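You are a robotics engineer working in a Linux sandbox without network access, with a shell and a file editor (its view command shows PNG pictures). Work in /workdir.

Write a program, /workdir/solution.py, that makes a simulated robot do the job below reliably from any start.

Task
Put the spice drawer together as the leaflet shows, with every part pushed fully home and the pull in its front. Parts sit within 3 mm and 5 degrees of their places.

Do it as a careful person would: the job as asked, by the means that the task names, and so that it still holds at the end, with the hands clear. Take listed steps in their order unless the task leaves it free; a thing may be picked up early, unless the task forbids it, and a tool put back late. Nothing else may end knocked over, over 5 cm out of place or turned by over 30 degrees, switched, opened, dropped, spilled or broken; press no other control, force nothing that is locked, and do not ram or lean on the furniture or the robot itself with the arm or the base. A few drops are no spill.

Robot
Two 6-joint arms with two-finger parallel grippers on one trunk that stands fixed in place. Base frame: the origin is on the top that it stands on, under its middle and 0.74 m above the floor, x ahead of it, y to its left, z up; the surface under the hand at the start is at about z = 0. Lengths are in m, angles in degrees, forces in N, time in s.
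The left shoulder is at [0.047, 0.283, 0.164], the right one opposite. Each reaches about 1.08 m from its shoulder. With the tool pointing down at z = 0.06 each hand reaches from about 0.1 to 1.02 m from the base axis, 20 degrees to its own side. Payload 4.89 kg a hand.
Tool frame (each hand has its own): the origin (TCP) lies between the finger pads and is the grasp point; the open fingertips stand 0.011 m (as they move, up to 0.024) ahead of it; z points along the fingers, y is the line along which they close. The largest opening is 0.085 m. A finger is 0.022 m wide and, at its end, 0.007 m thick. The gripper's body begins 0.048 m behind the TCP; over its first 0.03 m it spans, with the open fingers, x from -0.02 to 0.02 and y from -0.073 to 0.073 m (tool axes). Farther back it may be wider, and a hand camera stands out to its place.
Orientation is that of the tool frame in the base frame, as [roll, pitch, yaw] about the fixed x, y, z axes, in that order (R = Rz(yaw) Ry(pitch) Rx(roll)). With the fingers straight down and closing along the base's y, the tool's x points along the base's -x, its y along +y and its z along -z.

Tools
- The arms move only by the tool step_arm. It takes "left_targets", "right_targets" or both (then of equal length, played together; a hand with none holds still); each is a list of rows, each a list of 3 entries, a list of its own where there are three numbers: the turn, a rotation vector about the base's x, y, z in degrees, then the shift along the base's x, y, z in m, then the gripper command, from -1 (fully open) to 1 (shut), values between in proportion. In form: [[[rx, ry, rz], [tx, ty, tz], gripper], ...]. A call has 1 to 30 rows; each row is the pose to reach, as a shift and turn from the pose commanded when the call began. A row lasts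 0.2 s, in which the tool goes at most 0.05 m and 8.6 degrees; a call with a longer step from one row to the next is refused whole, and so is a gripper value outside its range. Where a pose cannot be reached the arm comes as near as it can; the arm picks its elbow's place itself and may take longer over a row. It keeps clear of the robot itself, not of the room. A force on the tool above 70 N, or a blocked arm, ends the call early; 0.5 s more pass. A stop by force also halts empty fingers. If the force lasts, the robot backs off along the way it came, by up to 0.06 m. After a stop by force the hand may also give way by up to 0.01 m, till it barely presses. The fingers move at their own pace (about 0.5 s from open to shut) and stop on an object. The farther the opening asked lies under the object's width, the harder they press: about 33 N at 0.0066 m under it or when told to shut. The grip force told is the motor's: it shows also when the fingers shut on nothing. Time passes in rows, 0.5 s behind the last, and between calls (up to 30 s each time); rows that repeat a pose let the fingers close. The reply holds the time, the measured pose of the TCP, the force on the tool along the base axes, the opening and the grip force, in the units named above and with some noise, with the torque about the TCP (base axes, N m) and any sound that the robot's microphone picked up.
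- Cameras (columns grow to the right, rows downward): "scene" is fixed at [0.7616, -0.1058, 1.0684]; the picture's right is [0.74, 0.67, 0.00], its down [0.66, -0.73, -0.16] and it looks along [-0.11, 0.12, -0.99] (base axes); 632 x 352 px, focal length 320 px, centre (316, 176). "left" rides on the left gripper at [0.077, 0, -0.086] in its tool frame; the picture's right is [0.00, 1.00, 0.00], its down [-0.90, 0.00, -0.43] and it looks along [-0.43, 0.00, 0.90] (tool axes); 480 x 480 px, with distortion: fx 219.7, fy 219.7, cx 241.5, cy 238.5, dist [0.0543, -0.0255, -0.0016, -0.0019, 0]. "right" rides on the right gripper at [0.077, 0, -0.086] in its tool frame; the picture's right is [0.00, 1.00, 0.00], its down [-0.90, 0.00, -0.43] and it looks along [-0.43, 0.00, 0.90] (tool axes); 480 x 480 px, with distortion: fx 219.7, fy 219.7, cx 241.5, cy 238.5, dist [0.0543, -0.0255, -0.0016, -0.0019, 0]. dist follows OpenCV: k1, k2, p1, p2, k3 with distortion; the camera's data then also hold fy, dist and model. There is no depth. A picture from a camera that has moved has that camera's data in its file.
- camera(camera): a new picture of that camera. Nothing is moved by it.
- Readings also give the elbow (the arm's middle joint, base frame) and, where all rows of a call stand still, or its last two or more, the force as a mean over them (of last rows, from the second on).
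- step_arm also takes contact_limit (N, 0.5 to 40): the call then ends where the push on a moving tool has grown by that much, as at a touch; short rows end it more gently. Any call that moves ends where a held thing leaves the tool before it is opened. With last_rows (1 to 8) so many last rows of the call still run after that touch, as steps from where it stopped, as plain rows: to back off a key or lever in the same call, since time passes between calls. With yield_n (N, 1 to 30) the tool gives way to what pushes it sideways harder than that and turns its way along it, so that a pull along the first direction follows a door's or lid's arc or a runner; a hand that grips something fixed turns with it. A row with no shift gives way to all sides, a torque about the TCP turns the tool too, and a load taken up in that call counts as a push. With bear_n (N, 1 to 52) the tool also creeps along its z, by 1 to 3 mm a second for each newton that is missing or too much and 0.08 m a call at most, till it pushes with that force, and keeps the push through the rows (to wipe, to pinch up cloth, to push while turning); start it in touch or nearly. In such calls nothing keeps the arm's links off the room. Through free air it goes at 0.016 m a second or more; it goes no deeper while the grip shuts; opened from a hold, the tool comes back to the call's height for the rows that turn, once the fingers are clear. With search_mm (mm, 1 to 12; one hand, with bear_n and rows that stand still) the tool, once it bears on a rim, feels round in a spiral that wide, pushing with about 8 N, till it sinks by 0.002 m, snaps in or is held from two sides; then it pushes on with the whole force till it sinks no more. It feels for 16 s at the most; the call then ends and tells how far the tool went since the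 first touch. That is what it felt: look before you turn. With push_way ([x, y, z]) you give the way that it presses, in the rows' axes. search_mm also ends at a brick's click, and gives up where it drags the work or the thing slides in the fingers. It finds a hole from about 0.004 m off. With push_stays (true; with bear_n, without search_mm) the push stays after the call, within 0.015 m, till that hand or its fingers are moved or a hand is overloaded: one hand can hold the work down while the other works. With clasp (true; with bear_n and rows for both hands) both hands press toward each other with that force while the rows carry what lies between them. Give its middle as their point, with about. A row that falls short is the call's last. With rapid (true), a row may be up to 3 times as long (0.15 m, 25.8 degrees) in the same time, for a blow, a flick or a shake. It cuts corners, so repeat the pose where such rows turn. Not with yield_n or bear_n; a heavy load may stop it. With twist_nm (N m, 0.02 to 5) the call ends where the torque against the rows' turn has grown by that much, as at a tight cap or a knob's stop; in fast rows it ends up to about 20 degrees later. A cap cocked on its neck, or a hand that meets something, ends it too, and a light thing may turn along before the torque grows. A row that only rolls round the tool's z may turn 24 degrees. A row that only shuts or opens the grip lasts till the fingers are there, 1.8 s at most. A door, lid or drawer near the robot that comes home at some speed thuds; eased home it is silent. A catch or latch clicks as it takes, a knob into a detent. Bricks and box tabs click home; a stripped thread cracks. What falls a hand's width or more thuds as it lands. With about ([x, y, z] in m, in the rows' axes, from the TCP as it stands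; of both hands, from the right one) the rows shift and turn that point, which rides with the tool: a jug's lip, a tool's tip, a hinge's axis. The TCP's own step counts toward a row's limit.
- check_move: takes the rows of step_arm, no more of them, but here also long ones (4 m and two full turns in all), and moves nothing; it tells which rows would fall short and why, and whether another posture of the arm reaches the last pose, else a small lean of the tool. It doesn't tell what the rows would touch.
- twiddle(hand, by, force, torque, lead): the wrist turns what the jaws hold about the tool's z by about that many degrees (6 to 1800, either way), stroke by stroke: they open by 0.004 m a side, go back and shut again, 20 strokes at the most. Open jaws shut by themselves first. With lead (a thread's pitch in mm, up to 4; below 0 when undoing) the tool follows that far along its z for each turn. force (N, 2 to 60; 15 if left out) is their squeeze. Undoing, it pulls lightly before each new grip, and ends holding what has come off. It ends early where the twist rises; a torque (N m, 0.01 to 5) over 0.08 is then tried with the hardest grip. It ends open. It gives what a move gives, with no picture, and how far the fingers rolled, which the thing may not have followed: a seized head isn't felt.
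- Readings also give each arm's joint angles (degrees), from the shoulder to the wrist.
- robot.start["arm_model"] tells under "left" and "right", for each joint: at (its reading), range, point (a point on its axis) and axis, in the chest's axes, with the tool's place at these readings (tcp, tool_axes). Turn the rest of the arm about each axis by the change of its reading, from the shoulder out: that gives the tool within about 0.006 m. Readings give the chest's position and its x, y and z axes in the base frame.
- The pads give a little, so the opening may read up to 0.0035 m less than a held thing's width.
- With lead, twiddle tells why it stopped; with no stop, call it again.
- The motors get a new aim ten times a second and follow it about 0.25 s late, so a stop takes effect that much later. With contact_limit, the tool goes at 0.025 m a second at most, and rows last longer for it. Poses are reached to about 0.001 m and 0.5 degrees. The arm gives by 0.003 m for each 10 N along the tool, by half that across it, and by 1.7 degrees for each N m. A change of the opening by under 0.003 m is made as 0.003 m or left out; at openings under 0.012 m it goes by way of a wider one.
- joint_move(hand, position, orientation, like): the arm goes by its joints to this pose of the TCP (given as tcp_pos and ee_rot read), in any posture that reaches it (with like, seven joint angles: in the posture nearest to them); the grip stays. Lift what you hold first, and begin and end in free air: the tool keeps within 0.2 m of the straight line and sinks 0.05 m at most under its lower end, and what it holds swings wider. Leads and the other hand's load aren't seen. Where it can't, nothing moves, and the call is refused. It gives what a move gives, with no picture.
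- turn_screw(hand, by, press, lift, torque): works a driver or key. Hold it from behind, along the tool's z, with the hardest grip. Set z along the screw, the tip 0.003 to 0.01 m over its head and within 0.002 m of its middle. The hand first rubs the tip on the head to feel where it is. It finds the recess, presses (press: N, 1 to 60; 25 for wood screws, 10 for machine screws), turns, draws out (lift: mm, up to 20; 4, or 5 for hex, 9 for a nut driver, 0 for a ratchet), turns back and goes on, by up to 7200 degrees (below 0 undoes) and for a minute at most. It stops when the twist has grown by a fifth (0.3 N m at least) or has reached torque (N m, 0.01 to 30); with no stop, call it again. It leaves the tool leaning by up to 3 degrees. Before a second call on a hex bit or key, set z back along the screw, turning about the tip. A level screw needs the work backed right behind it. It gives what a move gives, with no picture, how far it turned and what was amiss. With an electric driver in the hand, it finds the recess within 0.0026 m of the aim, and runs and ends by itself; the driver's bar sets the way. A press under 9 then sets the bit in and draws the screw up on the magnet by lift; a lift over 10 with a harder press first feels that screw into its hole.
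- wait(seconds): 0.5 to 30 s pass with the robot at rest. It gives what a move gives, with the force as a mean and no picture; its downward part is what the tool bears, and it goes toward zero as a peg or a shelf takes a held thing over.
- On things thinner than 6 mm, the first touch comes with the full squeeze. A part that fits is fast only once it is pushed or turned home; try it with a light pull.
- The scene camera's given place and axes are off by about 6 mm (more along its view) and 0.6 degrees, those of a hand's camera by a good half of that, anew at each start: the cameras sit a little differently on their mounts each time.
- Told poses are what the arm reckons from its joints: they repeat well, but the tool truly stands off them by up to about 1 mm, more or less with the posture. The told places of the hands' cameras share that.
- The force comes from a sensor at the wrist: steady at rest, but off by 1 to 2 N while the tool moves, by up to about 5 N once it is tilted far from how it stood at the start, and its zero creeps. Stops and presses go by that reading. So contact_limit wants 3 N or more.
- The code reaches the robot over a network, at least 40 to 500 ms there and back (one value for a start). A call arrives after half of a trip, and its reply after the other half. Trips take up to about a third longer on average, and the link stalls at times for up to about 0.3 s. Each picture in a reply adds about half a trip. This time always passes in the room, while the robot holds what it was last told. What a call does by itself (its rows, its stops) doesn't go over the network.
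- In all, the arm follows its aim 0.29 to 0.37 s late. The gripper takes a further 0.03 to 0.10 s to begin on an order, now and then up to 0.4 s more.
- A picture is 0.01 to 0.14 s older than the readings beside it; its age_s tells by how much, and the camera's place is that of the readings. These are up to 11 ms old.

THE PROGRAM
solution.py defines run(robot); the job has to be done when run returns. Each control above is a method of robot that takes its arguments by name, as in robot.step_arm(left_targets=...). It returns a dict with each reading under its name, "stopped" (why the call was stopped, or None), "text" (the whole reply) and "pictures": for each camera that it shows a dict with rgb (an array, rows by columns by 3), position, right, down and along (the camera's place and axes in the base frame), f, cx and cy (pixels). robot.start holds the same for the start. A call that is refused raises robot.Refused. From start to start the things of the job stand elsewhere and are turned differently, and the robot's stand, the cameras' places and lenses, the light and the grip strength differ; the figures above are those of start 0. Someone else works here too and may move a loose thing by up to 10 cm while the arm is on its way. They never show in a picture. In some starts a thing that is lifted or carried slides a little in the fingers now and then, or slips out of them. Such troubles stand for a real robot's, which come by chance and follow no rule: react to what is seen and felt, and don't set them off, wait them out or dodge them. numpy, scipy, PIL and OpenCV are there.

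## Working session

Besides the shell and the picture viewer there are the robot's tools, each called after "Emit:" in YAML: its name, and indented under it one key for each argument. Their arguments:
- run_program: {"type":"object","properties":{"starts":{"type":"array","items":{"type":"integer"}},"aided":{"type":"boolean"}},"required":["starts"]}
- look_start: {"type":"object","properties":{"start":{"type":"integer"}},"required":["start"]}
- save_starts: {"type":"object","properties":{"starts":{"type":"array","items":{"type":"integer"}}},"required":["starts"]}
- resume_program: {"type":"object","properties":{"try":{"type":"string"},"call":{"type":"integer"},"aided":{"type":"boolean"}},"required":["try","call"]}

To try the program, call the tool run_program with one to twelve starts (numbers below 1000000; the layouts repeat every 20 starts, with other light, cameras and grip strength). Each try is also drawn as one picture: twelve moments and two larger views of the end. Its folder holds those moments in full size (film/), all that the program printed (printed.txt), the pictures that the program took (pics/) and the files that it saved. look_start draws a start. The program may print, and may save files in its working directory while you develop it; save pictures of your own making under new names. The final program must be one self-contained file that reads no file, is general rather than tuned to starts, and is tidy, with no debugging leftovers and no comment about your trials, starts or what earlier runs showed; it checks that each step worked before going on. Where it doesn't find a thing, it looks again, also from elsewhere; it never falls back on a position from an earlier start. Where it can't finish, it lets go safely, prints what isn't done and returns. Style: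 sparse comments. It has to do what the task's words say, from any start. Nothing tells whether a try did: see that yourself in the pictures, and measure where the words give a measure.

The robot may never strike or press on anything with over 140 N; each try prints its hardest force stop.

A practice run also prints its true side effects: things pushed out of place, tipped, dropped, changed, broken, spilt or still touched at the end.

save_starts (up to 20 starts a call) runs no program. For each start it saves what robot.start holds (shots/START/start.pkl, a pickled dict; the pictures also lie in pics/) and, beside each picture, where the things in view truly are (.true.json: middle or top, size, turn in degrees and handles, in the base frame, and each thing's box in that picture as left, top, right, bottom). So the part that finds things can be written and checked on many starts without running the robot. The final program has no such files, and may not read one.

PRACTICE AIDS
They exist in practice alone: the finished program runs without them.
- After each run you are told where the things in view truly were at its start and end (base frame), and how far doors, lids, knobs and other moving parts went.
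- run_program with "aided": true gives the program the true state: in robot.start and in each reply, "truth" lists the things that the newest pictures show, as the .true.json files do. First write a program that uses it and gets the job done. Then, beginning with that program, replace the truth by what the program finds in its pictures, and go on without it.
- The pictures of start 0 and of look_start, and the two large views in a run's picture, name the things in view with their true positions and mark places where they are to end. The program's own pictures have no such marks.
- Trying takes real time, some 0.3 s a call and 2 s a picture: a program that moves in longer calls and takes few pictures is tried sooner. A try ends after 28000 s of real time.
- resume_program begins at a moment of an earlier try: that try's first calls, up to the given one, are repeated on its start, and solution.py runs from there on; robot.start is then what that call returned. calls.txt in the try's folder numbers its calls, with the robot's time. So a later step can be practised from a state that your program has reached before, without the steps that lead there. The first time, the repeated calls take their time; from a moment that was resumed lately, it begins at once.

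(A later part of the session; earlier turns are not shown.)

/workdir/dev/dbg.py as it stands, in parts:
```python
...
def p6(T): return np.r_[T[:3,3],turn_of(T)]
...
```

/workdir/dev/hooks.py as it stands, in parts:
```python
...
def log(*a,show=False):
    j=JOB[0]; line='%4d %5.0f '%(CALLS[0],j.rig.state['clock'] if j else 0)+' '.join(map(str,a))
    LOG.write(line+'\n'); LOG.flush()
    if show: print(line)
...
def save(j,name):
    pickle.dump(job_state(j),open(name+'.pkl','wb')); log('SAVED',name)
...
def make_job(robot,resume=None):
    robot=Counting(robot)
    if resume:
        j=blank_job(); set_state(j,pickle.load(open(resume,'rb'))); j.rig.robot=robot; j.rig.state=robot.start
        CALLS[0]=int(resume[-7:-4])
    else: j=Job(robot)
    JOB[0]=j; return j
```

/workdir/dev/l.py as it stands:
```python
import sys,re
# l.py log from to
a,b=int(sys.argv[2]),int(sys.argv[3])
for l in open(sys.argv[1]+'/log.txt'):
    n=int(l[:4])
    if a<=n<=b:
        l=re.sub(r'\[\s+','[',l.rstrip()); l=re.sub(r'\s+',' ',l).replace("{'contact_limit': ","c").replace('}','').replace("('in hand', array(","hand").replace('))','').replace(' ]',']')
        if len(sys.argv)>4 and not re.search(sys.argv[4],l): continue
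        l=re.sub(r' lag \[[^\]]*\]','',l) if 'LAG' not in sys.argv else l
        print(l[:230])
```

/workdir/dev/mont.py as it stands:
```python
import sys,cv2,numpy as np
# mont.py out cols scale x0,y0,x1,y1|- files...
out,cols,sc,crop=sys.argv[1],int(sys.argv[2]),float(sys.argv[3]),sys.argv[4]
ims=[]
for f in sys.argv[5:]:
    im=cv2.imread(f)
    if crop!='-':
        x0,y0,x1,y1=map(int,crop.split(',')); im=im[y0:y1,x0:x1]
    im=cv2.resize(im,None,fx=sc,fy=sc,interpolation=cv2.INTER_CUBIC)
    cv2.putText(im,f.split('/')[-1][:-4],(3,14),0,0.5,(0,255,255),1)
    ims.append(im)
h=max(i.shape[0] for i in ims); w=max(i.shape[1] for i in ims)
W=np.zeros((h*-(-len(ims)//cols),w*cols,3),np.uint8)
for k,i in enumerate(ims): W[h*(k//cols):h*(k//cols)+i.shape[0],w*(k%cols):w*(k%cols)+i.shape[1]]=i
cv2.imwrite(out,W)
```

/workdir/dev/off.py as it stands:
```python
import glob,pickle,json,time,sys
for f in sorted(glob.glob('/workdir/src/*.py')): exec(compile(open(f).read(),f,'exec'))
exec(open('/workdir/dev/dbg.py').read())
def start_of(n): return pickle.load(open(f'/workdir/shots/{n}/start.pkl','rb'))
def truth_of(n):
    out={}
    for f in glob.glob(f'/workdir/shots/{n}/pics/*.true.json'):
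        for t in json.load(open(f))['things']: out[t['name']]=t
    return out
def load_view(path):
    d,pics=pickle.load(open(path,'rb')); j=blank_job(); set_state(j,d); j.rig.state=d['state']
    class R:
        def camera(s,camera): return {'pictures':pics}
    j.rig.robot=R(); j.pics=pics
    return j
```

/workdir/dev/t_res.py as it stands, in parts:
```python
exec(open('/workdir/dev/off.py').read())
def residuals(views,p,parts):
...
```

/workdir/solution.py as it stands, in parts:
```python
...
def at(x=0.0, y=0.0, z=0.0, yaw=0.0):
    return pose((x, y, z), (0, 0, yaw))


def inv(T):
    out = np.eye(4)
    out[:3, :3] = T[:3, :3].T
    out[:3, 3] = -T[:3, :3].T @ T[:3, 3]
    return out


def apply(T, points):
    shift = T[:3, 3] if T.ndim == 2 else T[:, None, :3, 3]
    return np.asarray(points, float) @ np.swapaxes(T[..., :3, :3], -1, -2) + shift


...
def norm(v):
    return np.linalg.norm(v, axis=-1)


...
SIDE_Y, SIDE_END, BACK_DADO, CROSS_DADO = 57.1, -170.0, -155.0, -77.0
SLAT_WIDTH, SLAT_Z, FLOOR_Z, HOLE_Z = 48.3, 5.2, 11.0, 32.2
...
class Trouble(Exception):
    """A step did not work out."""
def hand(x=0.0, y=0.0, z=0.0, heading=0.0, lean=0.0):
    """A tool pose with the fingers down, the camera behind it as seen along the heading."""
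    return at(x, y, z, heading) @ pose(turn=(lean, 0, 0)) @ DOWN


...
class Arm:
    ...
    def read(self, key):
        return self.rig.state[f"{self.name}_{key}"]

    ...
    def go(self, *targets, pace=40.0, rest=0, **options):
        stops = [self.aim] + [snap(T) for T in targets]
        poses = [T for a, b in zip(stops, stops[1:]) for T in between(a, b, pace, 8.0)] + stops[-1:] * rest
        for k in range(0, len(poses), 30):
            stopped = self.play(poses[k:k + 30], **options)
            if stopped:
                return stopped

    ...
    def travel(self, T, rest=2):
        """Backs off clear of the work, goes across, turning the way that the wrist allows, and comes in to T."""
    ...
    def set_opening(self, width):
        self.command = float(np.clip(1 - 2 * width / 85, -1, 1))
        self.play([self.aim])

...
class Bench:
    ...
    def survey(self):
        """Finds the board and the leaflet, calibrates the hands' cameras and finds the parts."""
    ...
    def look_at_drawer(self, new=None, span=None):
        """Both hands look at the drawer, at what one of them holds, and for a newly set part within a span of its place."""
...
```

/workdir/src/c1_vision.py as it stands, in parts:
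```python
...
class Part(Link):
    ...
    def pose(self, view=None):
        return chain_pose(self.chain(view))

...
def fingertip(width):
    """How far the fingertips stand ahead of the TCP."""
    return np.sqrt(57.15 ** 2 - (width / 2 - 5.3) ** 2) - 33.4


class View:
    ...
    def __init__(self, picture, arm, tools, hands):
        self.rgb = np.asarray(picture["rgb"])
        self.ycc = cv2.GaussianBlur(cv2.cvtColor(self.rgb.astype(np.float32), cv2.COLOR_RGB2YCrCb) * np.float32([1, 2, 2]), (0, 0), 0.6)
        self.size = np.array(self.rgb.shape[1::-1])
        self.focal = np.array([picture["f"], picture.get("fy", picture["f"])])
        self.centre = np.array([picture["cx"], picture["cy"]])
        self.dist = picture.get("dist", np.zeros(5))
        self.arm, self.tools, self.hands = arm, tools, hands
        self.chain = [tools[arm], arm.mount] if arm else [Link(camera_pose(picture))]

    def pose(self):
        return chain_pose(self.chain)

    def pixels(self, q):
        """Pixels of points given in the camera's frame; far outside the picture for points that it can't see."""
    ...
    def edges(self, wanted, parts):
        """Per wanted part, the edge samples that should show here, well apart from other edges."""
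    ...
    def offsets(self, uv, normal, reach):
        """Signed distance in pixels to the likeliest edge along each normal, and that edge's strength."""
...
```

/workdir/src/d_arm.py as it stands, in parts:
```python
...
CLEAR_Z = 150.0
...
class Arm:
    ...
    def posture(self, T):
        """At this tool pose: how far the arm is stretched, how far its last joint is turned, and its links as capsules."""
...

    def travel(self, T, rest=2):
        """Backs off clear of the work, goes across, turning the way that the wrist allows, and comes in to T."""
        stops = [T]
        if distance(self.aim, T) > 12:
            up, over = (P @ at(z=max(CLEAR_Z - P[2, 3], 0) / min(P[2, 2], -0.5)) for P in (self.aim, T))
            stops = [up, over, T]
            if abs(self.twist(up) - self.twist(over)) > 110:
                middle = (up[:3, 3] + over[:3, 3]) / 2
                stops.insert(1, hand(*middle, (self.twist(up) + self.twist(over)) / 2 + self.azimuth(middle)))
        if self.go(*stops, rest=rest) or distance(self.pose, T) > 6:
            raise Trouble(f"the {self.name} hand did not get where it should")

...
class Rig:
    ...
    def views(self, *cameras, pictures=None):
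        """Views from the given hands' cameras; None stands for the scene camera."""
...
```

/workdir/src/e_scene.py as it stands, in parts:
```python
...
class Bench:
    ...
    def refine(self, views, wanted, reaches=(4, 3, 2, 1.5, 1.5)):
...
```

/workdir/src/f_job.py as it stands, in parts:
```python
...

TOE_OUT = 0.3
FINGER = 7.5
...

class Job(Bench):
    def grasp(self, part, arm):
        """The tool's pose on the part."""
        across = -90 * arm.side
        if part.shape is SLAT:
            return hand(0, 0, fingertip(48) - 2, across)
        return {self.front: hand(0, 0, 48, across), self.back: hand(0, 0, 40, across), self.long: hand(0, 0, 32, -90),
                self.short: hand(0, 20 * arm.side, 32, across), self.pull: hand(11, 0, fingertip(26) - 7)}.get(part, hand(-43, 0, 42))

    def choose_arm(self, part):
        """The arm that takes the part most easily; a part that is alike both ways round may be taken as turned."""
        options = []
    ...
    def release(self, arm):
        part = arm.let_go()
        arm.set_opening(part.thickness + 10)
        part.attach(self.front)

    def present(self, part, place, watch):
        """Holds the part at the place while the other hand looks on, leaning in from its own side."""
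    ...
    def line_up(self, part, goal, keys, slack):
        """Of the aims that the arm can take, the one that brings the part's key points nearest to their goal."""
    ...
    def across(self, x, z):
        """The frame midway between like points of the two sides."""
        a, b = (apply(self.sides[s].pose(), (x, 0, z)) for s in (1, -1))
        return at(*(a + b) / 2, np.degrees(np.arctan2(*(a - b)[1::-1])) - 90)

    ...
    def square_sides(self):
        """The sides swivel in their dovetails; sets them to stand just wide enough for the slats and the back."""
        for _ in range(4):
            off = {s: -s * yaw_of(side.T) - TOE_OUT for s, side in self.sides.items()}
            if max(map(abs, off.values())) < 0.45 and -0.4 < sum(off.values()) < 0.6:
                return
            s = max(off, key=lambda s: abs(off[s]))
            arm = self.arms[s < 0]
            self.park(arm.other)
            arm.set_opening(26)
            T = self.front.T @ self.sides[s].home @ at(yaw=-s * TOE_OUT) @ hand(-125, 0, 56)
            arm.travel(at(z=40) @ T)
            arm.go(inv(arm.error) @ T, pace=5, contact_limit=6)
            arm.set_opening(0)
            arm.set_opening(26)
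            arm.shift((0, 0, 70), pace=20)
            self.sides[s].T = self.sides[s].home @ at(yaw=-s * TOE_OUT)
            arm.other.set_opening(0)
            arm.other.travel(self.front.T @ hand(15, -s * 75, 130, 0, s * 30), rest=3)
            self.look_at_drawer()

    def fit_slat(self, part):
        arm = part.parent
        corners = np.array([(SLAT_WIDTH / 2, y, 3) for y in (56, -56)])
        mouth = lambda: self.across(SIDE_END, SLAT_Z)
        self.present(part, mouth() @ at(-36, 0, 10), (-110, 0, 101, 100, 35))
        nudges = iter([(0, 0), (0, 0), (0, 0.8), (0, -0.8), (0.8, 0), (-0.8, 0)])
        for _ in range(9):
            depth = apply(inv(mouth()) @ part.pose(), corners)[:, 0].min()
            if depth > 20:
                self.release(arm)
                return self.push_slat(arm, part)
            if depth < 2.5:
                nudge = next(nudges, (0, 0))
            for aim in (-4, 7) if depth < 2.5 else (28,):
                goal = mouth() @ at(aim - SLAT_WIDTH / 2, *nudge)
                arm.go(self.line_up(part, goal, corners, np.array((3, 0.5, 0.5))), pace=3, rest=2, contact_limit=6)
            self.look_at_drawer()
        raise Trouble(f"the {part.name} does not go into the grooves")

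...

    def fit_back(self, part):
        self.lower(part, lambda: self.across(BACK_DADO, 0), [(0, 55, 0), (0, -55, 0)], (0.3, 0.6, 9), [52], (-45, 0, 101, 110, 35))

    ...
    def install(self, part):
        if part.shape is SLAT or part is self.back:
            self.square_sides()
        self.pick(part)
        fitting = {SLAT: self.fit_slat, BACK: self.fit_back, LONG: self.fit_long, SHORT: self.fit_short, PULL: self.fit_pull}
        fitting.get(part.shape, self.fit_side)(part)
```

```bash
cd /workdir && sed -i 's/ \* np.float32(\[1, 2, 2\])//' src/c1_vision.py && python3 - <<'E'
p='src/f_job.py'; s=open(p).read()
s=s.replace("TOE_OUT = 0.3","TOE_OUT = 0.45")
s=s.replace("if max(map(abs, off.values())) < 0.45 and -0.4 < sum(off.values()) < 0.6:","if max(map(abs, off.values())) < 0.9 and -0.7 < sum(off.values()) < 0.8:")
a=s.index("    def fit_slat"); b=s.index("    def fit_back")
s=s[:a]+'''    def brace(self, arm, x, z, lean):
        """Sets the open fingertips against the drawer's front or back, so that it can't slide away."""
        way, width = np.sign(x), 70
        T = self.front.T @ at(x + way * (0.5 + 11 * np.cos(np.radians(lean))), 0, z) @ pose(turn=(0, lean, 0)) @ hand(z=fingertip(width))
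        arm.set_opening(width)
        arm.travel(pose(12 * way * self.front.T[:3, 0] + (0, 0, 8)) @ T, rest=3)
        self.look_at_drawer()
        T = self.front.T @ at(x + way * (0.5 + 11 * np.cos(np.radians(lean))), 0, z) @ pose(turn=(0, lean, 0)) @ hand(z=fingertip(width))
        arm.go(inv(arm.error) @ T, pace=4, rest=2)

    def fit_slat(self, part):
        arm = part.parent
        corners = np.array([(SLAT_WIDTH / 2, y, 3) for y in (56, -56)])
        mouth = lambda: self.across(SIDE_END, SLAT_Z)
        self.present(part, mouth() @ at(-36, 0, 4), (-110, 0, 101, 100, 35))
        self.brace(arm.other, 9, 12, 40)
        for y, z, tilt in SLAT_NUDGES:
            before, inside = (self.line_up(part, mouth() @ pose((depth - SLAT_WIDTH / 2, y, z), (tilt, 0, 0)), corners, np.array((3, 0.8, 0.5)))
                              for depth in (-4, 28))
            arm.go(before, pace=4, rest=2)
            arm.go(inside, pace=4, rest=1, contact_limit=9)
            self.look_at_drawer()
            if apply(inv(mouth()) @ part.pose(), corners)[:, 0].min() > 21:
                self.release(arm)
                return self.push_slat(arm, part)
            arm.go(before, pace=5, rest=2)
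            self.look_at_drawer()
        raise Trouble(f"the {part.name} does not go into the grooves")

    def push_slat(self, arm, part):
        """Pushes a slat that lies in the grooves home with the shut fingers."""
        finger = lambda x, z: inv(arm.error) @ self.front.T @ hand(x - SLAT_WIDTH / 2 - FINGER, 0, fingertip(0) + z, -90 * arm.side)
        for force in (8, 14, 20):
            start, end = part.T[0, 3] - 7, part.home[0, 3]
            arm.go(at(z=16) @ arm.aim, finger(start, 20), pace=20)
            arm.set_opening(0)
            if not arm.go(finger(start, 3.5), pace=5, contact_limit=5):
                arm.go(finger(end + 4 + 0.5 * force, 3.5), pace=5, contact_limit=force)
            arm.go(pose(-6 * self.front.T[:3, 0]) @ arm.aim, finger(min(end - 8, -70), 70), pace=20, rest=2)
            part.T = part.home
            self.look_at_drawer(part, (20, 0, 0, 0, 0, 0))
            if part.T[0, 3] > part.home[0, 3] - 1.2:
                return
        raise Trouble(f"the {part.name} is not home")

'''+s[b:]
s=s.replace("\n\n\nclass Job","\nSLAT_NUDGES = [(0, 0, 0), (0, 0, 0), (0, 1, 0), (0, -1, 0), (0, 0, 1), (0, 0, -1), (1.2, 0, 0), (-1.2, 0, 0)]\n\n\nclass Job")
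open(p,'w').write(s)
E
cat > dev/e6.py <<'E'

def fit_pull(j,part):
    arm=part.parent
    j.present(part,j.front.T@at(40,0,HOLE_Z),(125,0,75,85,40))
    j.brace(arm.other,-165,20,0)
    save(j,'s%03d'%CALLS[0])
    keys=np.array([(-19.,0,0)])
    for d in (-2,1,3,5,8,11,13,15):
        arm.go(j.line_up(part,j.front.T@at(28-d,0,HOLE_Z),keys,np.array((3,.3,.3))),pace=2,rest=3)
        if norm(arm.force)>20: break
    j.look_at_drawer()
Job.fit_pull=fit_pull
def run(robot):
    j=make_job(robot,RESUME)
    if not RESUME: j.survey(); log('board',p6(j.board.T),'leaflet',p6(j.leaflet.T),[p6(inv(a.told_mount)@a.mount.T) for a in j.arms])
    for p in j.parts[1:]:
        if p.parent is not j.front: j.install(p)
E
cat > dev/mk.sh <<'E'
#!/bin/bash
# mk.sh [experiment] [resume state]
cd /workdir; cat src/*.py dev/dbg.py dev/hooks.py dev/${1:-e6}.py > solution.py
if [ -n "$2" ]; then echo "RESUME='/workdir/$2'" >> solution.py; else echo "RESUME=None" >> solution.py; fi
python3 -m py_compile solution.py
E
chmod +x dev/mk.sh; dev/mk.sh e6 runs/015_start2/s067.pkl; sed -n '66,68p' runs/015_start2/calls.txt | cut -c1-100
```

```text
66 126.6 s camera
67 126.7 s camera
68 130.3 s step_arm
```

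Emit:
resume_program:
  try: "015_start2"
  call: 67
  aided: true

```text
start 2: the program crashed; ended at 179 s after 26 calls; force stops 0; side effects: drawer slat is still touched; picture: runs/017_start2/film.png
truly, at the start (base frame, m): left drawer side middle [0.521, -0.165, 0.035], turned 90.0 degrees; right drawer side middle [0.521, 0.155, 0.035], turned 90.0 degrees; cedar bottom slat middle [0.455, -0.305, 0.021], turned 93.0 degrees; cedar bottom slat middle [0.54, -0.305, 0.021], turned 88.0 degrees; cedar bottom slat middle [0.625, -0.305, 0.021], turned 92.0 degrees; ash drawer back middle [0.44, 0.285, 0.035], turned 90.0 degrees; long cherry divider middle [0.5, 0.295, 0.027], turned 90.0 degrees; short cherry divider middle [0.56, 0.285, 0.027], turned 90.0 degrees; turned beech pull middle [0.649, 0.251, 0.022], turned 90.0 degrees; walnut drawer front middle [0.614, -0.005, 0.038], turned 90.0 degrees; spice drawer kit board middle [0.55, -0.005, 0.011], turned 90.0 degrees; spice drawer leaflet middle [0.203, -0.023, 0.133], turned 90.0 degrees
truly, at the end (base frame, m): left drawer side middle [0.526, -0.063, 0.035], turned 90.0 degrees; right drawer side middle [0.526, 0.052, 0.035], turned 90.0 degrees; cedar bottom slat middle [0.455, -0.305, 0.021], turned 93.0 degrees; cedar bottom slat middle [0.404, -0.007, 0.021], turned -90.0 degrees; cedar bottom slat middle [0.625, -0.305, 0.021], turned 92.0 degrees; ash drawer back middle [0.44, 0.285, 0.035], turned 90.0 degrees; long cherry divider middle [0.5, 0.295, 0.027], turned 90.0 degrees; short cherry divider middle [0.56, 0.285, 0.027], turned 90.0 degrees; turned beech pull middle [0.649, 0.251, 0.022], turned 92.0 degrees; spice drawer kit board middle [0.55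, -0.005, 0.011], turned 90.0 degrees; walnut drawer front middle [0.614, -0.005, 0.038], turned 90.0 degrees; spice drawer leaflet middle [0.203, -0.023, 0.133], turned 90.0 degrees
  93   178 TROUBLE the left hand did not get where it should
Traceback (most recent call last):
  File "solution.py", line 1167, in run
    if p.parent is not j.front: j.install(p)
                                ~~~~~~~~~^^^
  File "solution.py", line 1109, in <lambda>
    old=getattr(cls,name); setattr(cls,name,lambda self,*a,**k:f(old,self,*a,**k))
                                                               ~^^^^^^^^^^^^^^^^^
  File "solution.py", line 1143, in _
    save(j,'s%03d'%CALLS[0]); log('INSTALL',part.name); old(j,part)
                                                        ~~~^^^^^^^^
  File "solution.py", line 1064, in install
    fitting.get(part.shape, self.fit_side)(part)
    ~~~~~~~~~~~~~~~~~~~~~~~~~~~~~~~~~~~~~~^^^^^^
  File "solution.py", line 1013, in fit_slat
    self.brace(arm.other, 9, 12, 40)
    ~~~~~~~~~~^^^^^^^^^^^^^^^^^^^^^^
  File "solution.py", line 1003, in brace
    arm.travel(pose(12 * way * self.front.T[:3, 0] + (0, 0, 8)) @ T, rest=3)
    ~~~~~~~~~~^^^^^^^^^^^^^^^^^^^^^^^^^^^^^^^^^^^^^^^^^^^^^^^^^^^^^^^^^^^^^^
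  File "solution.py", line 704, in travel
    raise Trouble(f"the {self.name} hand did not get where it should")
<run_path>.Trouble: the left hand did not get where it should
```

```bash
cd /workdir && tail -4 runs/017_start2/log.txt | cut -c1-420; ls runs/017_start2/film; python3 dev/mont.py /tmp/m.png 2 1 - $(ls runs/017_start2/film/* | tail -3 | head -2)
```

```text
  91   173        first slat ('in hand', array([-0.05, -1.53,  0.28, -0.2 ,  0.75,  0.13]))
  92   176    l 1  at [503.8  95.1 109.1] lag [-0.2  0.1  0.1] F [0.9 1.  0.9] M [-0.04  0.11 -0.13] w 70.4 
  93   178    l 16  at [711.3  13.9 149.2] lag [0. 0. 0.] F [1.9 3.2 0.8] M [-0.38  0.21  0.22] w 70.4  left hand out of reach, approached as far as the arm can: row 9 (row 9: joint 3 at its end (1 is at the shoulder); short by 0.04 m and 8.0 degrees)
  93   178 TROUBLE the left hand did not get where it should
00_0s.png
01_14s.png
02_31s.png
03_58s.png
04_72s.png
05_86s.png
06_98s.png
07_110s.png
08_125s.png
09_149s.png
10_168s.png
11_179s.png
```

View /tmp/m.png

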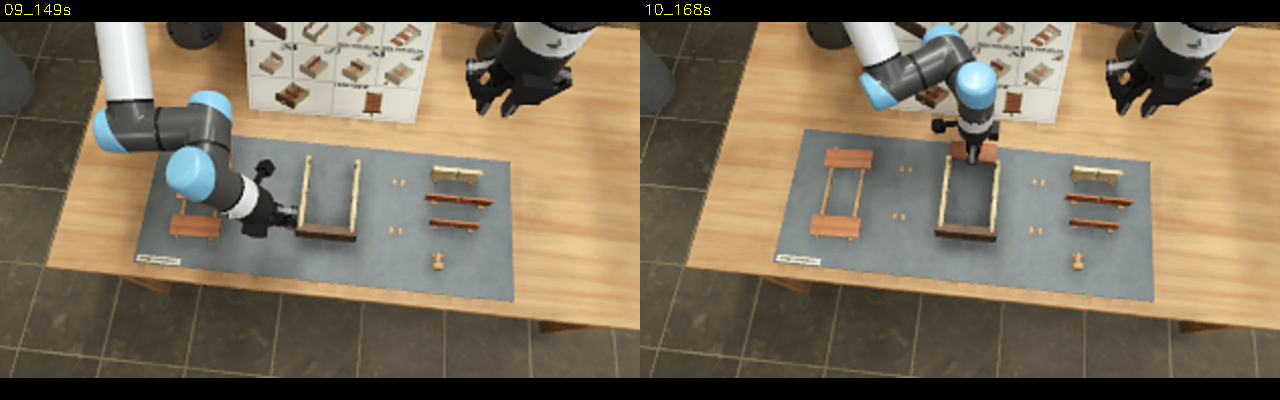

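```bash
cd /workdir && python3 - <<'E'
p='src/f_job.py'; s=open(p).read()
a=s.index("    def brace"); b=s.index("    def fit_slat")
s=s[:a]+'''    def brace(self, arm, x, z, lean):
        """Sets the shut fingers against the drawer's front or back, so that it can't slide away."""
        finger = lambda gap: (self.front.T @ pose((x + np.sign(x) * (FINGER + gap), 0, z), (0, lean, 0))
                              @ hand(z=fingertip(0), heading=-90 * arm.side))
        arm.travel(finger(10), rest=3)
        self.look_at_drawer()
        arm.go(inv(arm.error) @ finger(0), pace=4, rest=2)

'''+s[b:]
s=s.replace("self.brace(arm.other, 9, 12, 40)","self.brace(arm.other, 9, 9, 25)")
open(p,'w').write(s)
p='src/d_arm.py'; s=open(p).read()
s=s.replace("""            up, over = (P @ at(z=max(CLEAR_Z - P[2, 3], 0) / min(P[2, 2], -0.5)) for P in (self.aim, T))
""","""            up, over = self.above(self.aim), self.above(T)
""")
s=s.replace("    def travel(",'''    def above(self, T):
        rise = max(CLEAR_Z - T[2, 3], 0)
        drawn_back = T @ at(z=rise / min(T[2, 2], -0.5))
        return drawn_back if self.posture(drawn_back)[0] < 790 else at(z=rise) @ T

    def travel(''')
open(p,'w').write(s)
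E
sed -i 's/j.brace(arm.other,-165,20,0)/j.brace(arm.other,-165,24,-8)/' dev/e6.py; dev/mk.sh e6 runs/015_start2/s067.pkl
```

```text
(no output)
```

Emit:
resume_program:
  try: "015_start2"
  call: 67
  aided: true

```text
start 2: the program crashed; ended at 410 s after 151 calls; force stops 0; side effects: drawer back is still touched; picture: runs/018_start2/film.png
truly, at the start (base frame, m): left drawer side middle [0.521, -0.165, 0.035], turned 90.0 degrees; right drawer side middle [0.521, 0.155, 0.035], turned 90.0 degrees; cedar bottom slat middle [0.455, -0.305, 0.021], turned 93.0 degrees; cedar bottom slat middle [0.54, -0.305, 0.021], turned 88.0 degrees; cedar bottom slat middle [0.625, -0.305, 0.021], turned 92.0 degrees; ash drawer back middle [0.44, 0.285, 0.035], turned 90.0 degrees; long cherry divider middle [0.5, 0.295, 0.027], turned 90.0 degrees; short cherry divider middle [0.56, 0.285, 0.027], turned 90.0 degrees; turned beech pull middle [0.649, 0.251, 0.022], turned 90.0 degrees; walnut drawer front middle [0.614, -0.005, 0.038], turned 90.0 degrees; spice drawer kit board middle [0.55, -0.005, 0.011], turned 90.0 degrees; spice drawer leaflet middle [0.203, -0.023, 0.133], turned 90.0 degrees
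truly, at the end (base frame, m): left drawer side middle [0.51, -0.062, 0.035], turned 91.0 degrees; right drawer side middle [0.509, 0.053, 0.035], turned 90.0 degrees; cedar bottom slat middle [0.516, -0.005, 0.017], turned -89.0 degrees; cedar bottom slat middle [0.564, -0.004, 0.017], turned -89.0 degrees; cedar bottom slat middle [0.467, -0.005, 0.017], turned -89.0 degrees; ash drawer back middle [0.463, -0.004, 0.103], turned 91.0 degrees; long cherry divider middle [0.501, 0.295, 0.027], turned 90.0 degrees; short cherry divider middle [0.562, 0.285, 0.027], turned 90.0 degrees; turned beech pull middle [0.651, 0.251, 0.022], turned 95.0 degrees; spice drawer kit board middle [0.551, -0.005, 0.011], turned 90.0 degrees; walnut drawer front middle [0.598, -0.004, 0.038], turned 91.0 degrees; spice drawer leaflet middle [0.203, -0.023, 0.133], turned 90.0 degrees
 218   410 TROUBLE the left hand did not get where it should
Traceback (most recent call last):
  File "solution.py", line 1170, in run
    if p.parent is not j.front: j.install(p)
                                ~~~~~~~~~^^^
  File "solution.py", line 1112, in <lambda>
    old=getattr(cls,name); setattr(cls,name,lambda self,*a,**k:f(old,self,*a,**k))
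                                                               ~^^^^^^^^^^^^^^^^^
  File "solution.py", line 1146, in _
    save(j,'s%03d'%CALLS[0]); log('INSTALL',part.name); old(j,part)
                                                        ~~~^^^^^^^^
  File "solution.py", line 1067, in install
    fitting.get(part.shape, self.fit_side)(part)
    ~~~~~~~~~~~~~~~~~~~~~~~~~~~~~~~~~~~~~~^^^^^^
  File "solution.py", line 1047, in fit_back
    self.lower(part, lambda: self.across(BACK_DADO, 0), [(0, 55, 0), (0, -55, 0)], (0.3, 0.6, 9), [52], (-45, 0, 101, 110, 35))
    ~~~~~~~~~~^^^^^^^^^^^^^^^^^^^^^^^^^^^^^^^^^^^^^^^^^^^^^^^^^^^^^^^^^^^^^^^^^^^^^^^^^^^^^^^^^^^^^^^^^^^^^^^^^^^^^^^^^^^^^^^^^
  File "solution.py", line 949, in lower
    self.present(part, goal() @ at(z=rims[0] + 15), watch)
    ~~~~~~~~~~~~^^^^^^^^^^^^^^^^^^^^^^^^^^^^^^^^^^^^^^^^^^
  File "solution.py", line 922, in present
    arm.travel(place @ inv(part.T), rest=0)
    ~~~~~~~~~~^^^^^^^^^^^^^^^^^^^^^^^^^^^^^
  File "solution.py", line 709, in travel
    raise Trouble(f"the {self.name} hand did not get where it should")
<run_path>.Trouble: the left hand did not get where it should
```

```bash
cd /workdir && python3 dev/l.py runs/018_start2 88 135 | grep -v 'side \[' | cut -c1-200; echo; tail -5 runs/018_start2/log.txt | cut -c1-420;  python3 dev/l.py runs/018_start2 136 250 ' front \[|c9|c8'| cut -c1-150
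```

```text
 88 170 l 1 at [519.9 220.4 480.] F [-0.3 -0.6 -0.3] M [0.08 -0.03 0.] w 0.0
 89 174 l 15 at [503.8 94.8 108.9] F [0.8 1.4 0.6] M [-0.12 0.11 -0.1] w 0.0
 91 174 look 3 front 0.83/72 | right side 0.95/175 | left side 0.83/454
 91 174 front [64.4 0.34 8.97 -0. -0.06 -0.04]
 91 174 look 3 front 0.87/74 | right side 0.96/175 | left side 0.87/455 | first slat 0.79/257
 91 174 front [64.47 0.42 8.93 -0.02 -0.06 -0.04]
 91 174 first slat hand[-0.43, -1.41, 0.17, 0.2 , 0.7 , 0.08]
 92 179 l 20 at [650.9 -4.9 39.] F [0.8 2.3 0.6] M [-0.3 0.1 0.13] w 0.0
 94 179 look 4 front 0.86/166 | right side 0.94/136 | left side 0.84/424
 94 179 front [63.68 -0.34 9.07 0.02 -0.05 0.01]
 94 179 look 4 front 0.84/169 | right side 0.92/136 | left side 0.91/419 | first slat 0.89/183
 94 179 front [63.71 -0.1 9.01 0.02 -0.08 -0.08]
 94 179 first slat hand[0.02, -1.42, 0.13, 0.17, 0.41, 0.03]
 95 182 l 5 at [640.3 -5.9 39.] F [1.3 2. 0.1] M [-0.27 0.2 0.11] w 0.0
 96 184 r 5 at [410.5 -3.1 32.7] F [-0.7 -0.2 -0.1] M [0.02 -0.1 0.01] w 48.0 part [-170.48 0.11 -0.21 0.15 -0.04 0.09]
 97 186 r 9 c9 at [442.6 -3.3 33.2] F [0.1 -0.8 -0.5] M [0.06 -0.01 0.] w 48.0 part [-138.38 -0.17 0.16 0.05 -0.04 0.09]
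 99 186 look 5 front 0.80/151 | right side 0.88/189 | left side 0.51/446
 99 186 front [63.89 -0.27 9.04 0.03 -0.06 0.31]
 99 186 look 5 front 0.81/150 | right side 0.85/178 | left side 0.78/437 | first slat 0.87/163
 99 186 front [64.09 -0.02 9. 0.02 -0.08 0.83]
 99 186 first slat hand[0.04, -1.4 , 0.15, 0.21, 0.3 , 0.04]
 100 189 r 1 at [442.5 -3.3 33.2] F [0.1 -0.5 -0.8] M [0.06 0.01 -0.01] w 58.8
 101 190 r 3 at [405. -5.8 51.9] F [0. 0. 0.1] M [0.01 0. 0.] w 58.8
 102 191 r 1 at [405.2 -5.8 51.6] F [-0.1 -0.4 0.3] M [0.07 -0.01 0.] w 0.0
 103 193 r 4 c5 at [405.1 -5.9 35.1] F [0.3 -0.3 -0.4] M [0.05 0.04 0.] w 0.0
 104 200 r 30 c8 at [548.3 -2.7 35.9] F [-0.4 -0.3 1.] M [0.03 0.07 -0.02] w 0.0 stopped in row 30 (right hand): the force on the tool changed by as much as was asked; the commanded pose now lies on t
 105 202 r 7 at [513.8 -4.2 101.8] F [1.1 -0.4 0.3] M [0.07 0.15 -0.02] w 0.0
 107 202 look 6 front 0.92/368 | right side 0.81/313 | left side 0.93/605
 107 202 front [66.58 -0.29 9.06 0.03 -0.05 0.23]
 107 202 look 6 front 0.92/369 | right side 0.82/312 | left side 0.93/601 | first slat 0.71/60
 107 202 front [66.58 -0.25 9.04 0.04 -0.05 0.23]
 107 202 first slat [0.19 -0.6 -0.09 0.07 0.07 -0.32]
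 107 202 SAVED s107
 107 202 INSTALL second slat
 108 207 l 17 at [521.9 220.5 479.9] F [0.1 -0.5 -0.3] M [0.07 0.01 -0.01] w 0.0
 109 208 r 1 at [513.9 -4.3 101.7] F [0.3 -0.7 -0.1] M [0.1 0.04 -0.02] w 26.0
 110 212 r 18 at [487.1 -65.5 104.5] F [-0.9 -0.4 0.3] M [0.07 -0.13 -0.01] w 26.0
 111 215 r 9 c6 at [489.1 -62. 65.1] F [-0.3 -0.1 0.1] M [0. -0.04 0.] w 26.0
 112 216 r 1 at [489. -61.9 65.1] F [-0.1 0.1 0.2] M [0.01 -0.01 -0.01] w 10.0
 113 217 r 1 at [489. -61.9 65.] F [-0.1 -0.1 -0.1] M [0.01 -0.01 -0.01] w 26.0
 114 219 r 4 at [489. -61.9 134.6] F [0.3 0.2 0.4] M [-0.03 0.04 -0.02] w 26.0
 115 220 l 1 at [522. 220.3 479.8] F [0.3 -0.3 -0.5] M [0.03 0.05 -0.02] w 0.0
 116 224 l 15 at [633.9 69.7 138.8] F [0.1 0.1 0.6] M [0.01 -0.01 -0.05] w 0.0
 118 224 look 7 front 0.95/317 | right side 0.99/471 | left side 0.95/590 | first slat 0.53/121
 118 224 front [66.3 0.12 9.01 -0.06 -0. 0.08]
 118 224 first slat [-0.14 -0.6 0.01 -0. 0. 0.06]
 118 224 look 7 front 0.95/322 | right side 0.99/475 | left side 0.96/591 | first slat 0.63/124
 118 224 front [66.36 0.04 8.97 -0.1 0.01 0.03]
 118 224 first slat [-0.35 -0.6 0.01 -0. 0. 0.4]
 119 228 r 12 at [520.1 -219.9 479.3] F [0.5 0.3 -0.3] M [-0.03 0.06 -0.01] w 26.0
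 120 229 l 1 at [633.9 69.8 138.8] F [0.5 0.3 0.6] M [0. 0.04 -0.07] w 26.0
 121 231 l 9 at [488.7 52.9 104.9] F [-0.6 0.2 -0.1] M [-0.03 -0.07 0.01] w 26.0
 122 234 l 9 c6 at [487.9 50.8 63.8] F [0.2 -0.5 -0.2] M [0.06 0.05 0.02] w 26.0
 123 235 l 1 at [487.9 50.9 63.8] F [-0.3 -0.6 -0.2] M [0.07 -0.06 0.02] w 10.0
 124 236 l 1 at [487.9 51.8 63.9] F [-0.4 -0.4 0.3] M [0.06 -0.05 0.01] w 26.0
 125 238 l 4 at [488. 51.2 134.2] F [-0.6 -0.4 -0.6] M [0.07 -0.08 -0.01] w 26.0
 126 239 r 1 at [519.9 -220.3 479.6] F [0. -0.2 0.2] M [0.03 -0.01 -0.01] w 0.0
 127 242 r 15 at [632.1 -80. 138.9] F [0.8 0.1 -3.] M [0.24 0.17 0.08] w 0.0
 129 242 look 8 front 0.89/330 | right side 0.89/591 | left side 0.90/474 | first slat 0.61/124
 129 242 front [66.78 0.15 8.98 0.02 -0.06 0.21]
 129 242 first slat [-0.15 -0.6 -0. -0.02 0.01 0.18]
 129 242 look 8 front 0.89/330 | right side 0.89/590 | left side 0.91/474 | first slat 0.62/122
 129 242 front [66.83 0.16 8.95 0.02 -0.07 0.22]
 129 242 first slat [-0.16 -0.6 -0.02 -0.05 0.01 0.05]
 130 247 r 12 at [519.9 -220.3 479.2] F [0.3 -0.2 -0.4] M [0.03 0.05 -0.01] w 0.0
 131 248 l 1 at [488. 51.3 133.9] F [-0.4 -0.4 -0.4] M [0.07 -0.04 0.] w 26.0
 132 249 l 6 at [489. 52.4 105.1] F [-0.3 0.1 0.3] M [-0.01 -0.05 0.01] w 26.0
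 133 252 l 9 c6 at [489.2 52.3 64.1] F [-0.3 -0.6 0.3] M [0.1 -0.04 0.02] w 26.0
 134 253 l 1 at [489.1 52.3 64.2] F [-0.1 -0.1 0.3] M [0. -0.01 -0.01] w 10.0
 135 254 l 1 at [489.1 52.3 64.1] F [-0.4 -0.2 -0.2] M [0.04 -0.04 0.01] w 26.0

 215   404    l 10 {'contact_limit': 6} at [444.6 284.4  48. ] lag [5.6 0.4 0. ] F [-0.2 -0.2 -0.9] M [ 0.02 -0.01  0.01] w 34.0 
 216   406    l 1  at [441.9 284.6  47.6] lag [ 2.9  0.6 -0.4] F [-8.4  0.1  1.8] M [ 0.01  0.31 -0.01] w 10.0 
 217   407    l 2  at [444.1 284.7  63.8] lag [ 5.1  0.7 -0.2] F [-0.6 -0.1 -0.4] M [ 0.01 -0.08 -0.01] w 10.0  part [ -7.03 290.11  16.1   -0.02  -0.65  -1.02]
 218   410    l 12  at [462.4  -4.7 114.9] lag [ 5.4  0.3 -0.1] F [-0.1  0.1 -0.3] M [-0.01  0.    0.02] w 10.0  part [ 6.49  0.6  67.87  0.08 -0.94 -0.52]
 218   410 TROUBLE the left hand did not get where it should
 140 260 front [66.68 0.73 8.96 -0. -0.05 0.19]
 140 260 front [66.78 0.74 8.92 -0.01 -0.06 0.19]
 153 289 front [67.26 0.85 8.98 0.01 -0.05 0.01]
 153 289 front [67.33 0.96 8.94 0.01 -0.07 -0.1]
 156 294 front [66.44 0.51 9.06 0.03 -0.05 0.06]
 156 294 front [66.32 0.7 9.01 0.03 -0.06 -0.03]
 159 301 r 9 c9 at [445.9 -2.9 33.8] F [0.8 -0.2 0.3] M [0.01 0.1 -0.01] w 48.0 part [-89.88 -0.82 0.17 -0.08 0.54 0.41]
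 161 301 front [66.89 0.57 9. 0. -0.09 0.02]
 161 301 front [66.66 0.67 8.97 -0.01 -0.1 0.02]
 166 313 r 22 c8 at [504.6 -2.4 35.8] F [-1.2 -0.7 0.6] M [0.11 -0.08 0.] w 0.0 stopped in row 22 (right hand): the force on the tool changed by as mu
 169 315 front [70.92 0.39 9.1 0.03 -0.05 0.15]
 169 315 front [70.8 0.41 9.07 0.04 -0.02 0.17]
 180 337 front [58.01 1.26 8.98 -0.03 -0.01 0.26]
 180 337 front [58.08 1.21 8.95 -0.09 0.03 0.25]
 193 365 front [58.45 1.64 8.93 0. -0.05 0.21]
 193 365 front [58.57 1.66 8.85 -0.04 -0.05 0.16]
 196 371 front [57.72 1.34 9.07 0.02 -0. 0.24]
 196 371 front [57.66 1.52 9.04 0.02 -0.01 0.16]
 199 378 r 9 c9 at [437.1 -3.5 33.5] F [0.5 -0.8 0.3] M [0.05 0.03 -0.01] w 48.0 part [-41.29 -1.53 0.28 -0.1 0.03 0.04]
 201 378 front [60.57 1.41 9.04 0.01 -0.03 1.02]
 201 378 front [60.35 1.57 9. 0.02 0.01 1.01]
 206 388 r 12 c8 at [450. -3.8 36.2] F [-1.4 -0.4 0.1] M [0.1 -0.05 -0.01] w 0.0 stopped in row 12 (right hand): the force on the tool changed by as m
 209 390 front [63.59 1.48 9.13 0.03 -0.07 0.78]
 209 390 front [63.6 1.54 9.11 0.04 -0.05 0.76]
```

```bash
cd /workdir && grep -E '^ (10[4-8]|16[6-9]|17[0-4]|20[6-9]|21[0-4]) .* (l|r) [0-9]' runs/018_start2/log.txt | tr -s ' ' | cut -c1-520
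```

```text
 104 200 r 30 {'contact_limit': 8} at [548.3 -2.7 35.9] lag [ 0.03 0.51 -0.03] F [-0.4 -0.3 1. ] M [ 0.03 0.07 -0.02] w 0.0 stopped in row 30 (right hand): the force on the tool changed by as much as was asked; the commanded pose now lies on the row's line, as far along as 
 105 202 r 7 at [513.8 -4.2 101.8] lag [-0.2 -0.2 -0.2] F [ 1.1 -0.4 0.3] M [ 0.07 0.15 -0.02] w 0.0 
 108 207 l 17 at [521.9 220.5 479.9] lag [ 1.9 0.5 -0.1] F [ 0.1 -0.5 -0.3] M [ 0.07 0.01 -0.01] w 0.0 
 166 313 r 22 {'contact_limit': 8} at [504.6 -2.4 35.8] lag [-0.05 -0.4 -0.12] F [-1.2 -0.7 0.6] M [ 0.11 -0.08 0. ] w 0.0 stopped in row 22 (right hand): the force on the tool changed by as much as was asked; the commanded pose now lies on the row's line, as far along as 
 167 315 r 7 at [496.6 -2. 101.9] lag [-0.4 0. -0.1] F [ 0.1 0. -0.1] M [ 0.01 0.01 -0.01] w 0.0 
 170 320 r 15 at [ 519.8 -220.5 480.2] lag [-0.2 -0.5 0.2] F [ 0.2 -0.2 -0.4] M [ 0.03 0.03 -0.01] w 0.0 
 171 321 l 1 at [646.3 -4.3 39.1] lag [4.3 0.7 0.1] F [ 1.5 2.2 -0.1] M [-0.31 0.21 0.13] w 26.0 
 172 326 l 20 at [494.6 52.7 105.4] lag [3.6 0.7 0.4] F [ 0. -1.1 -0.6] M [0.17 0.01 0. ] w 26.0 
 173 328 l 9 {'contact_limit': 6} at [493.9 52.4 64.9] lag [ 3.9 0.4 -0.1] F [-0.3 -0.3 -0.4] M [ 0.04 -0.04 0. ] w 26.0 
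 174 329 l 1 at [494. 52.4 65. ] lag [4. 0.4 0. ] F [-0.1 -0.5 0.2] M [ 0.04 -0.02 -0.02] w 10.0 
 206 388 r 12 {'contact_limit': 8} at [450. -3.8 36.2] lag [0.05 0.51 0.2 ] F [-1.4 -0.4 0.1] M [ 0.1 -0.05 -0.01] w 0.0 stopped in row 12 (right hand): the force on the tool changed by as much as was asked; the commanded pose now lies on the row's line, as far along as 
 207 390 r 7 at [443. -5.3 102.8] lag [ 0. -0.3 -0.2] F [-0.1 -0.4 0.4] M [ 0.06 -0.03 -0.02] w 0.0 
 210 395 r 15 at [ 519.6 -220. 479.9] lag [-0.4 0. -0.1] F [-0.1 -0.7 0.8] M [ 0.09 -0.01 -0.01] w 0.0 
 211 396 l 1 at [638.5 -4.6 38.9] lag [ 5.5 0.4 -0.1] F [ 0.8 2. -0.1] M [-0.27 0.1 0.11] w 34.0 
 212 400 l 19 at [445. 284.5 104.3] lag [5. 0.5 0.3] F [-0.6 0.2 -0.4] M [-0.03 -0.06 0. ] w 34.0 
 214 402 l 1 at [444.5 284.6 92.9] lag [ 5.5 0.6 -0.1] F [ 0.1 -0.9 0.3] M [0.14 0.02 0.02] w 34.0 
```

```bash
cd /workdir && python3 - <<'E'
import re
rows={}
for l in open('runs/018_start2/log.txt'):
    m=re.match(r'\s*(\d+)\s+\d+\s+(front|right side|left side) \[(.*)\]',l)
    if m: rows.setdefault(int(m[1]),{})[m[2]]=m[3].split()
    if 'INSTALL' in l: rows[int(l[:4])+.5]=l.strip()
for k,r in sorted(rows.items()):
    print(r if isinstance(r,str) else (k,'front yaw',r['front'][5],'R(+y)',r['right side'][5],'L(-y)',r['left side'][5],'dy',r['right side'][1],r['left side'][1]))
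E
python3 dev/l.py runs/015_start2 20 58 'hand|w 10.0$'
```

```text
67   127 INSTALL first slat
(78, 'front yaw', '0.12', 'R(+y)', '-0.52', 'L(-y)', '0.01', 'dy', '0.35', '-0.23')
(91, 'front yaw', '-0.04', 'R(+y)', '-0.28', 'L(-y)', '0.27', 'dy', '0.14', '-0.45')
(94, 'front yaw', '-0.08', 'R(+y)', '-0.21', 'L(-y)', '0.19', 'dy', '0.15', '-0.67')
(99, 'front yaw', '0.83', 'R(+y)', '-1.15', 'L(-y)', '-0.8', 'dy', '0.12', '-1.17')
(107, 'front yaw', '0.23', 'R(+y)', '0.03', 'L(-y)', '-0.05', 'dy', '0.31', '-0.23')
107   202 INSTALL second slat
(118, 'front yaw', '0.03', 'R(+y)', '0.13', 'L(-y)', '0.14', 'dy', '0.2', '-0.25')
(129, 'front yaw', '0.22', 'R(+y)', '0.11', 'L(-y)', '-0.03', 'dy', '0.28', '-0.11')
(140, 'front yaw', '0.19', 'R(+y)', '-0.33', 'L(-y)', '-0.03', 'dy', '0.49', '-0.6')
(153, 'front yaw', '-0.1', 'R(+y)', '0.1', 'L(-y)', '0.37', 'dy', '0.44', '-0.63')
(156, 'front yaw', '-0.03', 'R(+y)', '-0.05', 'L(-y)', '0.18', 'dy', '0.17', '-0.99')
(161, 'front yaw', '0.02', 'R(+y)', '-0.09', 'L(-y)', '0.4', 'dy', '0.11', '-1.01')
(169, 'front yaw', '0.17', 'R(+y)', '-0.01', 'L(-y)', '0.03', 'dy', '0.4', '-0.32')
169   315 INSTALL third slat
(180, 'front yaw', '0.25', 'R(+y)', '-0.33', 'L(-y)', '0.38', 'dy', '0.42', '-0.4')
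(193, 'front yaw', '0.16', 'R(+y)', '-0.01', 'L(-y)', '0.61', 'dy', '0.44', '-0.28')
(196, 'front yaw', '0.16', 'R(+y)', '-0.09', 'L(-y)', '0.47', 'dy', '0.18', '-0.72')
(201, 'front yaw', '1.01', 'R(+y)', '-0.87', 'L(-y)', '-0.21', 'dy', '0.1', '-1.15')
(209, 'front yaw', '0.76', 'R(+y)', '-0.22', 'L(-y)', '0.04', 'dy', '0.41', '-0.2')
209   390 INSTALL back
 25 63 l 1 at [561.3 155.3 51.1] F [-0.8 -0.6 0.] M [0.13 -0.12 0.01] w 10.0
 31 72 right side hand[-0.35, -0.27, 0.99, 0.15, 0.09, -0.15]
 47 99 r 1 at [563.1 -165.6 51.] F [0. 2.4 0.2] M [0.13 0.02 0.06] w 10.0
 53 107 left side hand[0.58, -1.19, -0. , 0.43, 0.03, -0.07]
 58 113 left side hand[0.56, -1.42, 0.1 , 0.46, 0.02, -0.01]
```

```bash
cd /workdir && cat > dev/t_sidey.py <<'E'
exec(open('/workdir/dev/off.py').read())
def edge_shift(views,p,parts,select,axis):
    """mean displacement along a part axis of the selected edges"""
    num=den=0
    for v in views:
        for part,i,uv,nrm in v.edges([p],parts):
            e,s=v.offsets(uv,nrm,2.0); P=part.shape.points[i]; m=select(P,part.shape.ways[i])&(s>8)
            T=inv(v.pose())@part.pose(v); g=((v.pixels(apply(T,P+np.eye(3)[axis]*0.1))-uv)*nrm).sum(1)/0.1
            num+=(g*e)[m].sum(); den+=(g*g)[m].sum()
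    return num/den if den>3 else np.nan
out=[]
for run,n in [('015_start2',k) for k in (10,11,14,15,16,17,25,26)]+[('013_start2',k) for k in (10,13)]:
    j=load_view(f'runs/{run}/v{n:03d}.pkl'); views=j.rig.views(*j.arms); j.refine(views,j.drawer+[a.held for a in j.arms if a.held],(5,4,3,2,1.5))
    r=[]
    for s in (1,-1):
        for lo,hi in ((51,55),(59,63),(69,71)):
            r.append(s*edge_shift(views,j.front,j.known,lambda P,W:(s*P[:,1]>lo)&(s*P[:,1]<hi)&(np.abs(W[:,1])<.5),1))
    out.append(r); print(n,np.array(r))
print(np.nanmedian(out,0))
E
python3 dev/t_sidey.py
```

```text
10 [ 0.07  0.1   0.04  0.06 -0.04  0.11]
11 [ 0.26  0.02  0.27 -0.01  0.06  0.08]
14 [0.11 0.16 0.16  nan  nan  nan]
15 [0.11 0.2  0.25 0.55 0.12 0.29]
16 [0.24 0.09 0.13 0.07 0.01 0.04]
17 [0.07 0.02 0.22 0.26 0.11 0.18]
25 [-0.    0.08  0.23  0.18  0.09  0.1 ]
26 [ 0.04 -0.04  0.21  0.2   0.04  0.19]
10 [0.6   nan 0.46 0.14 0.05 0.  ]
13 [0.36 0.28 0.16 0.18 0.11 0.04]
[0.11 0.09 0.22 0.18 0.06 0.1 ]
```

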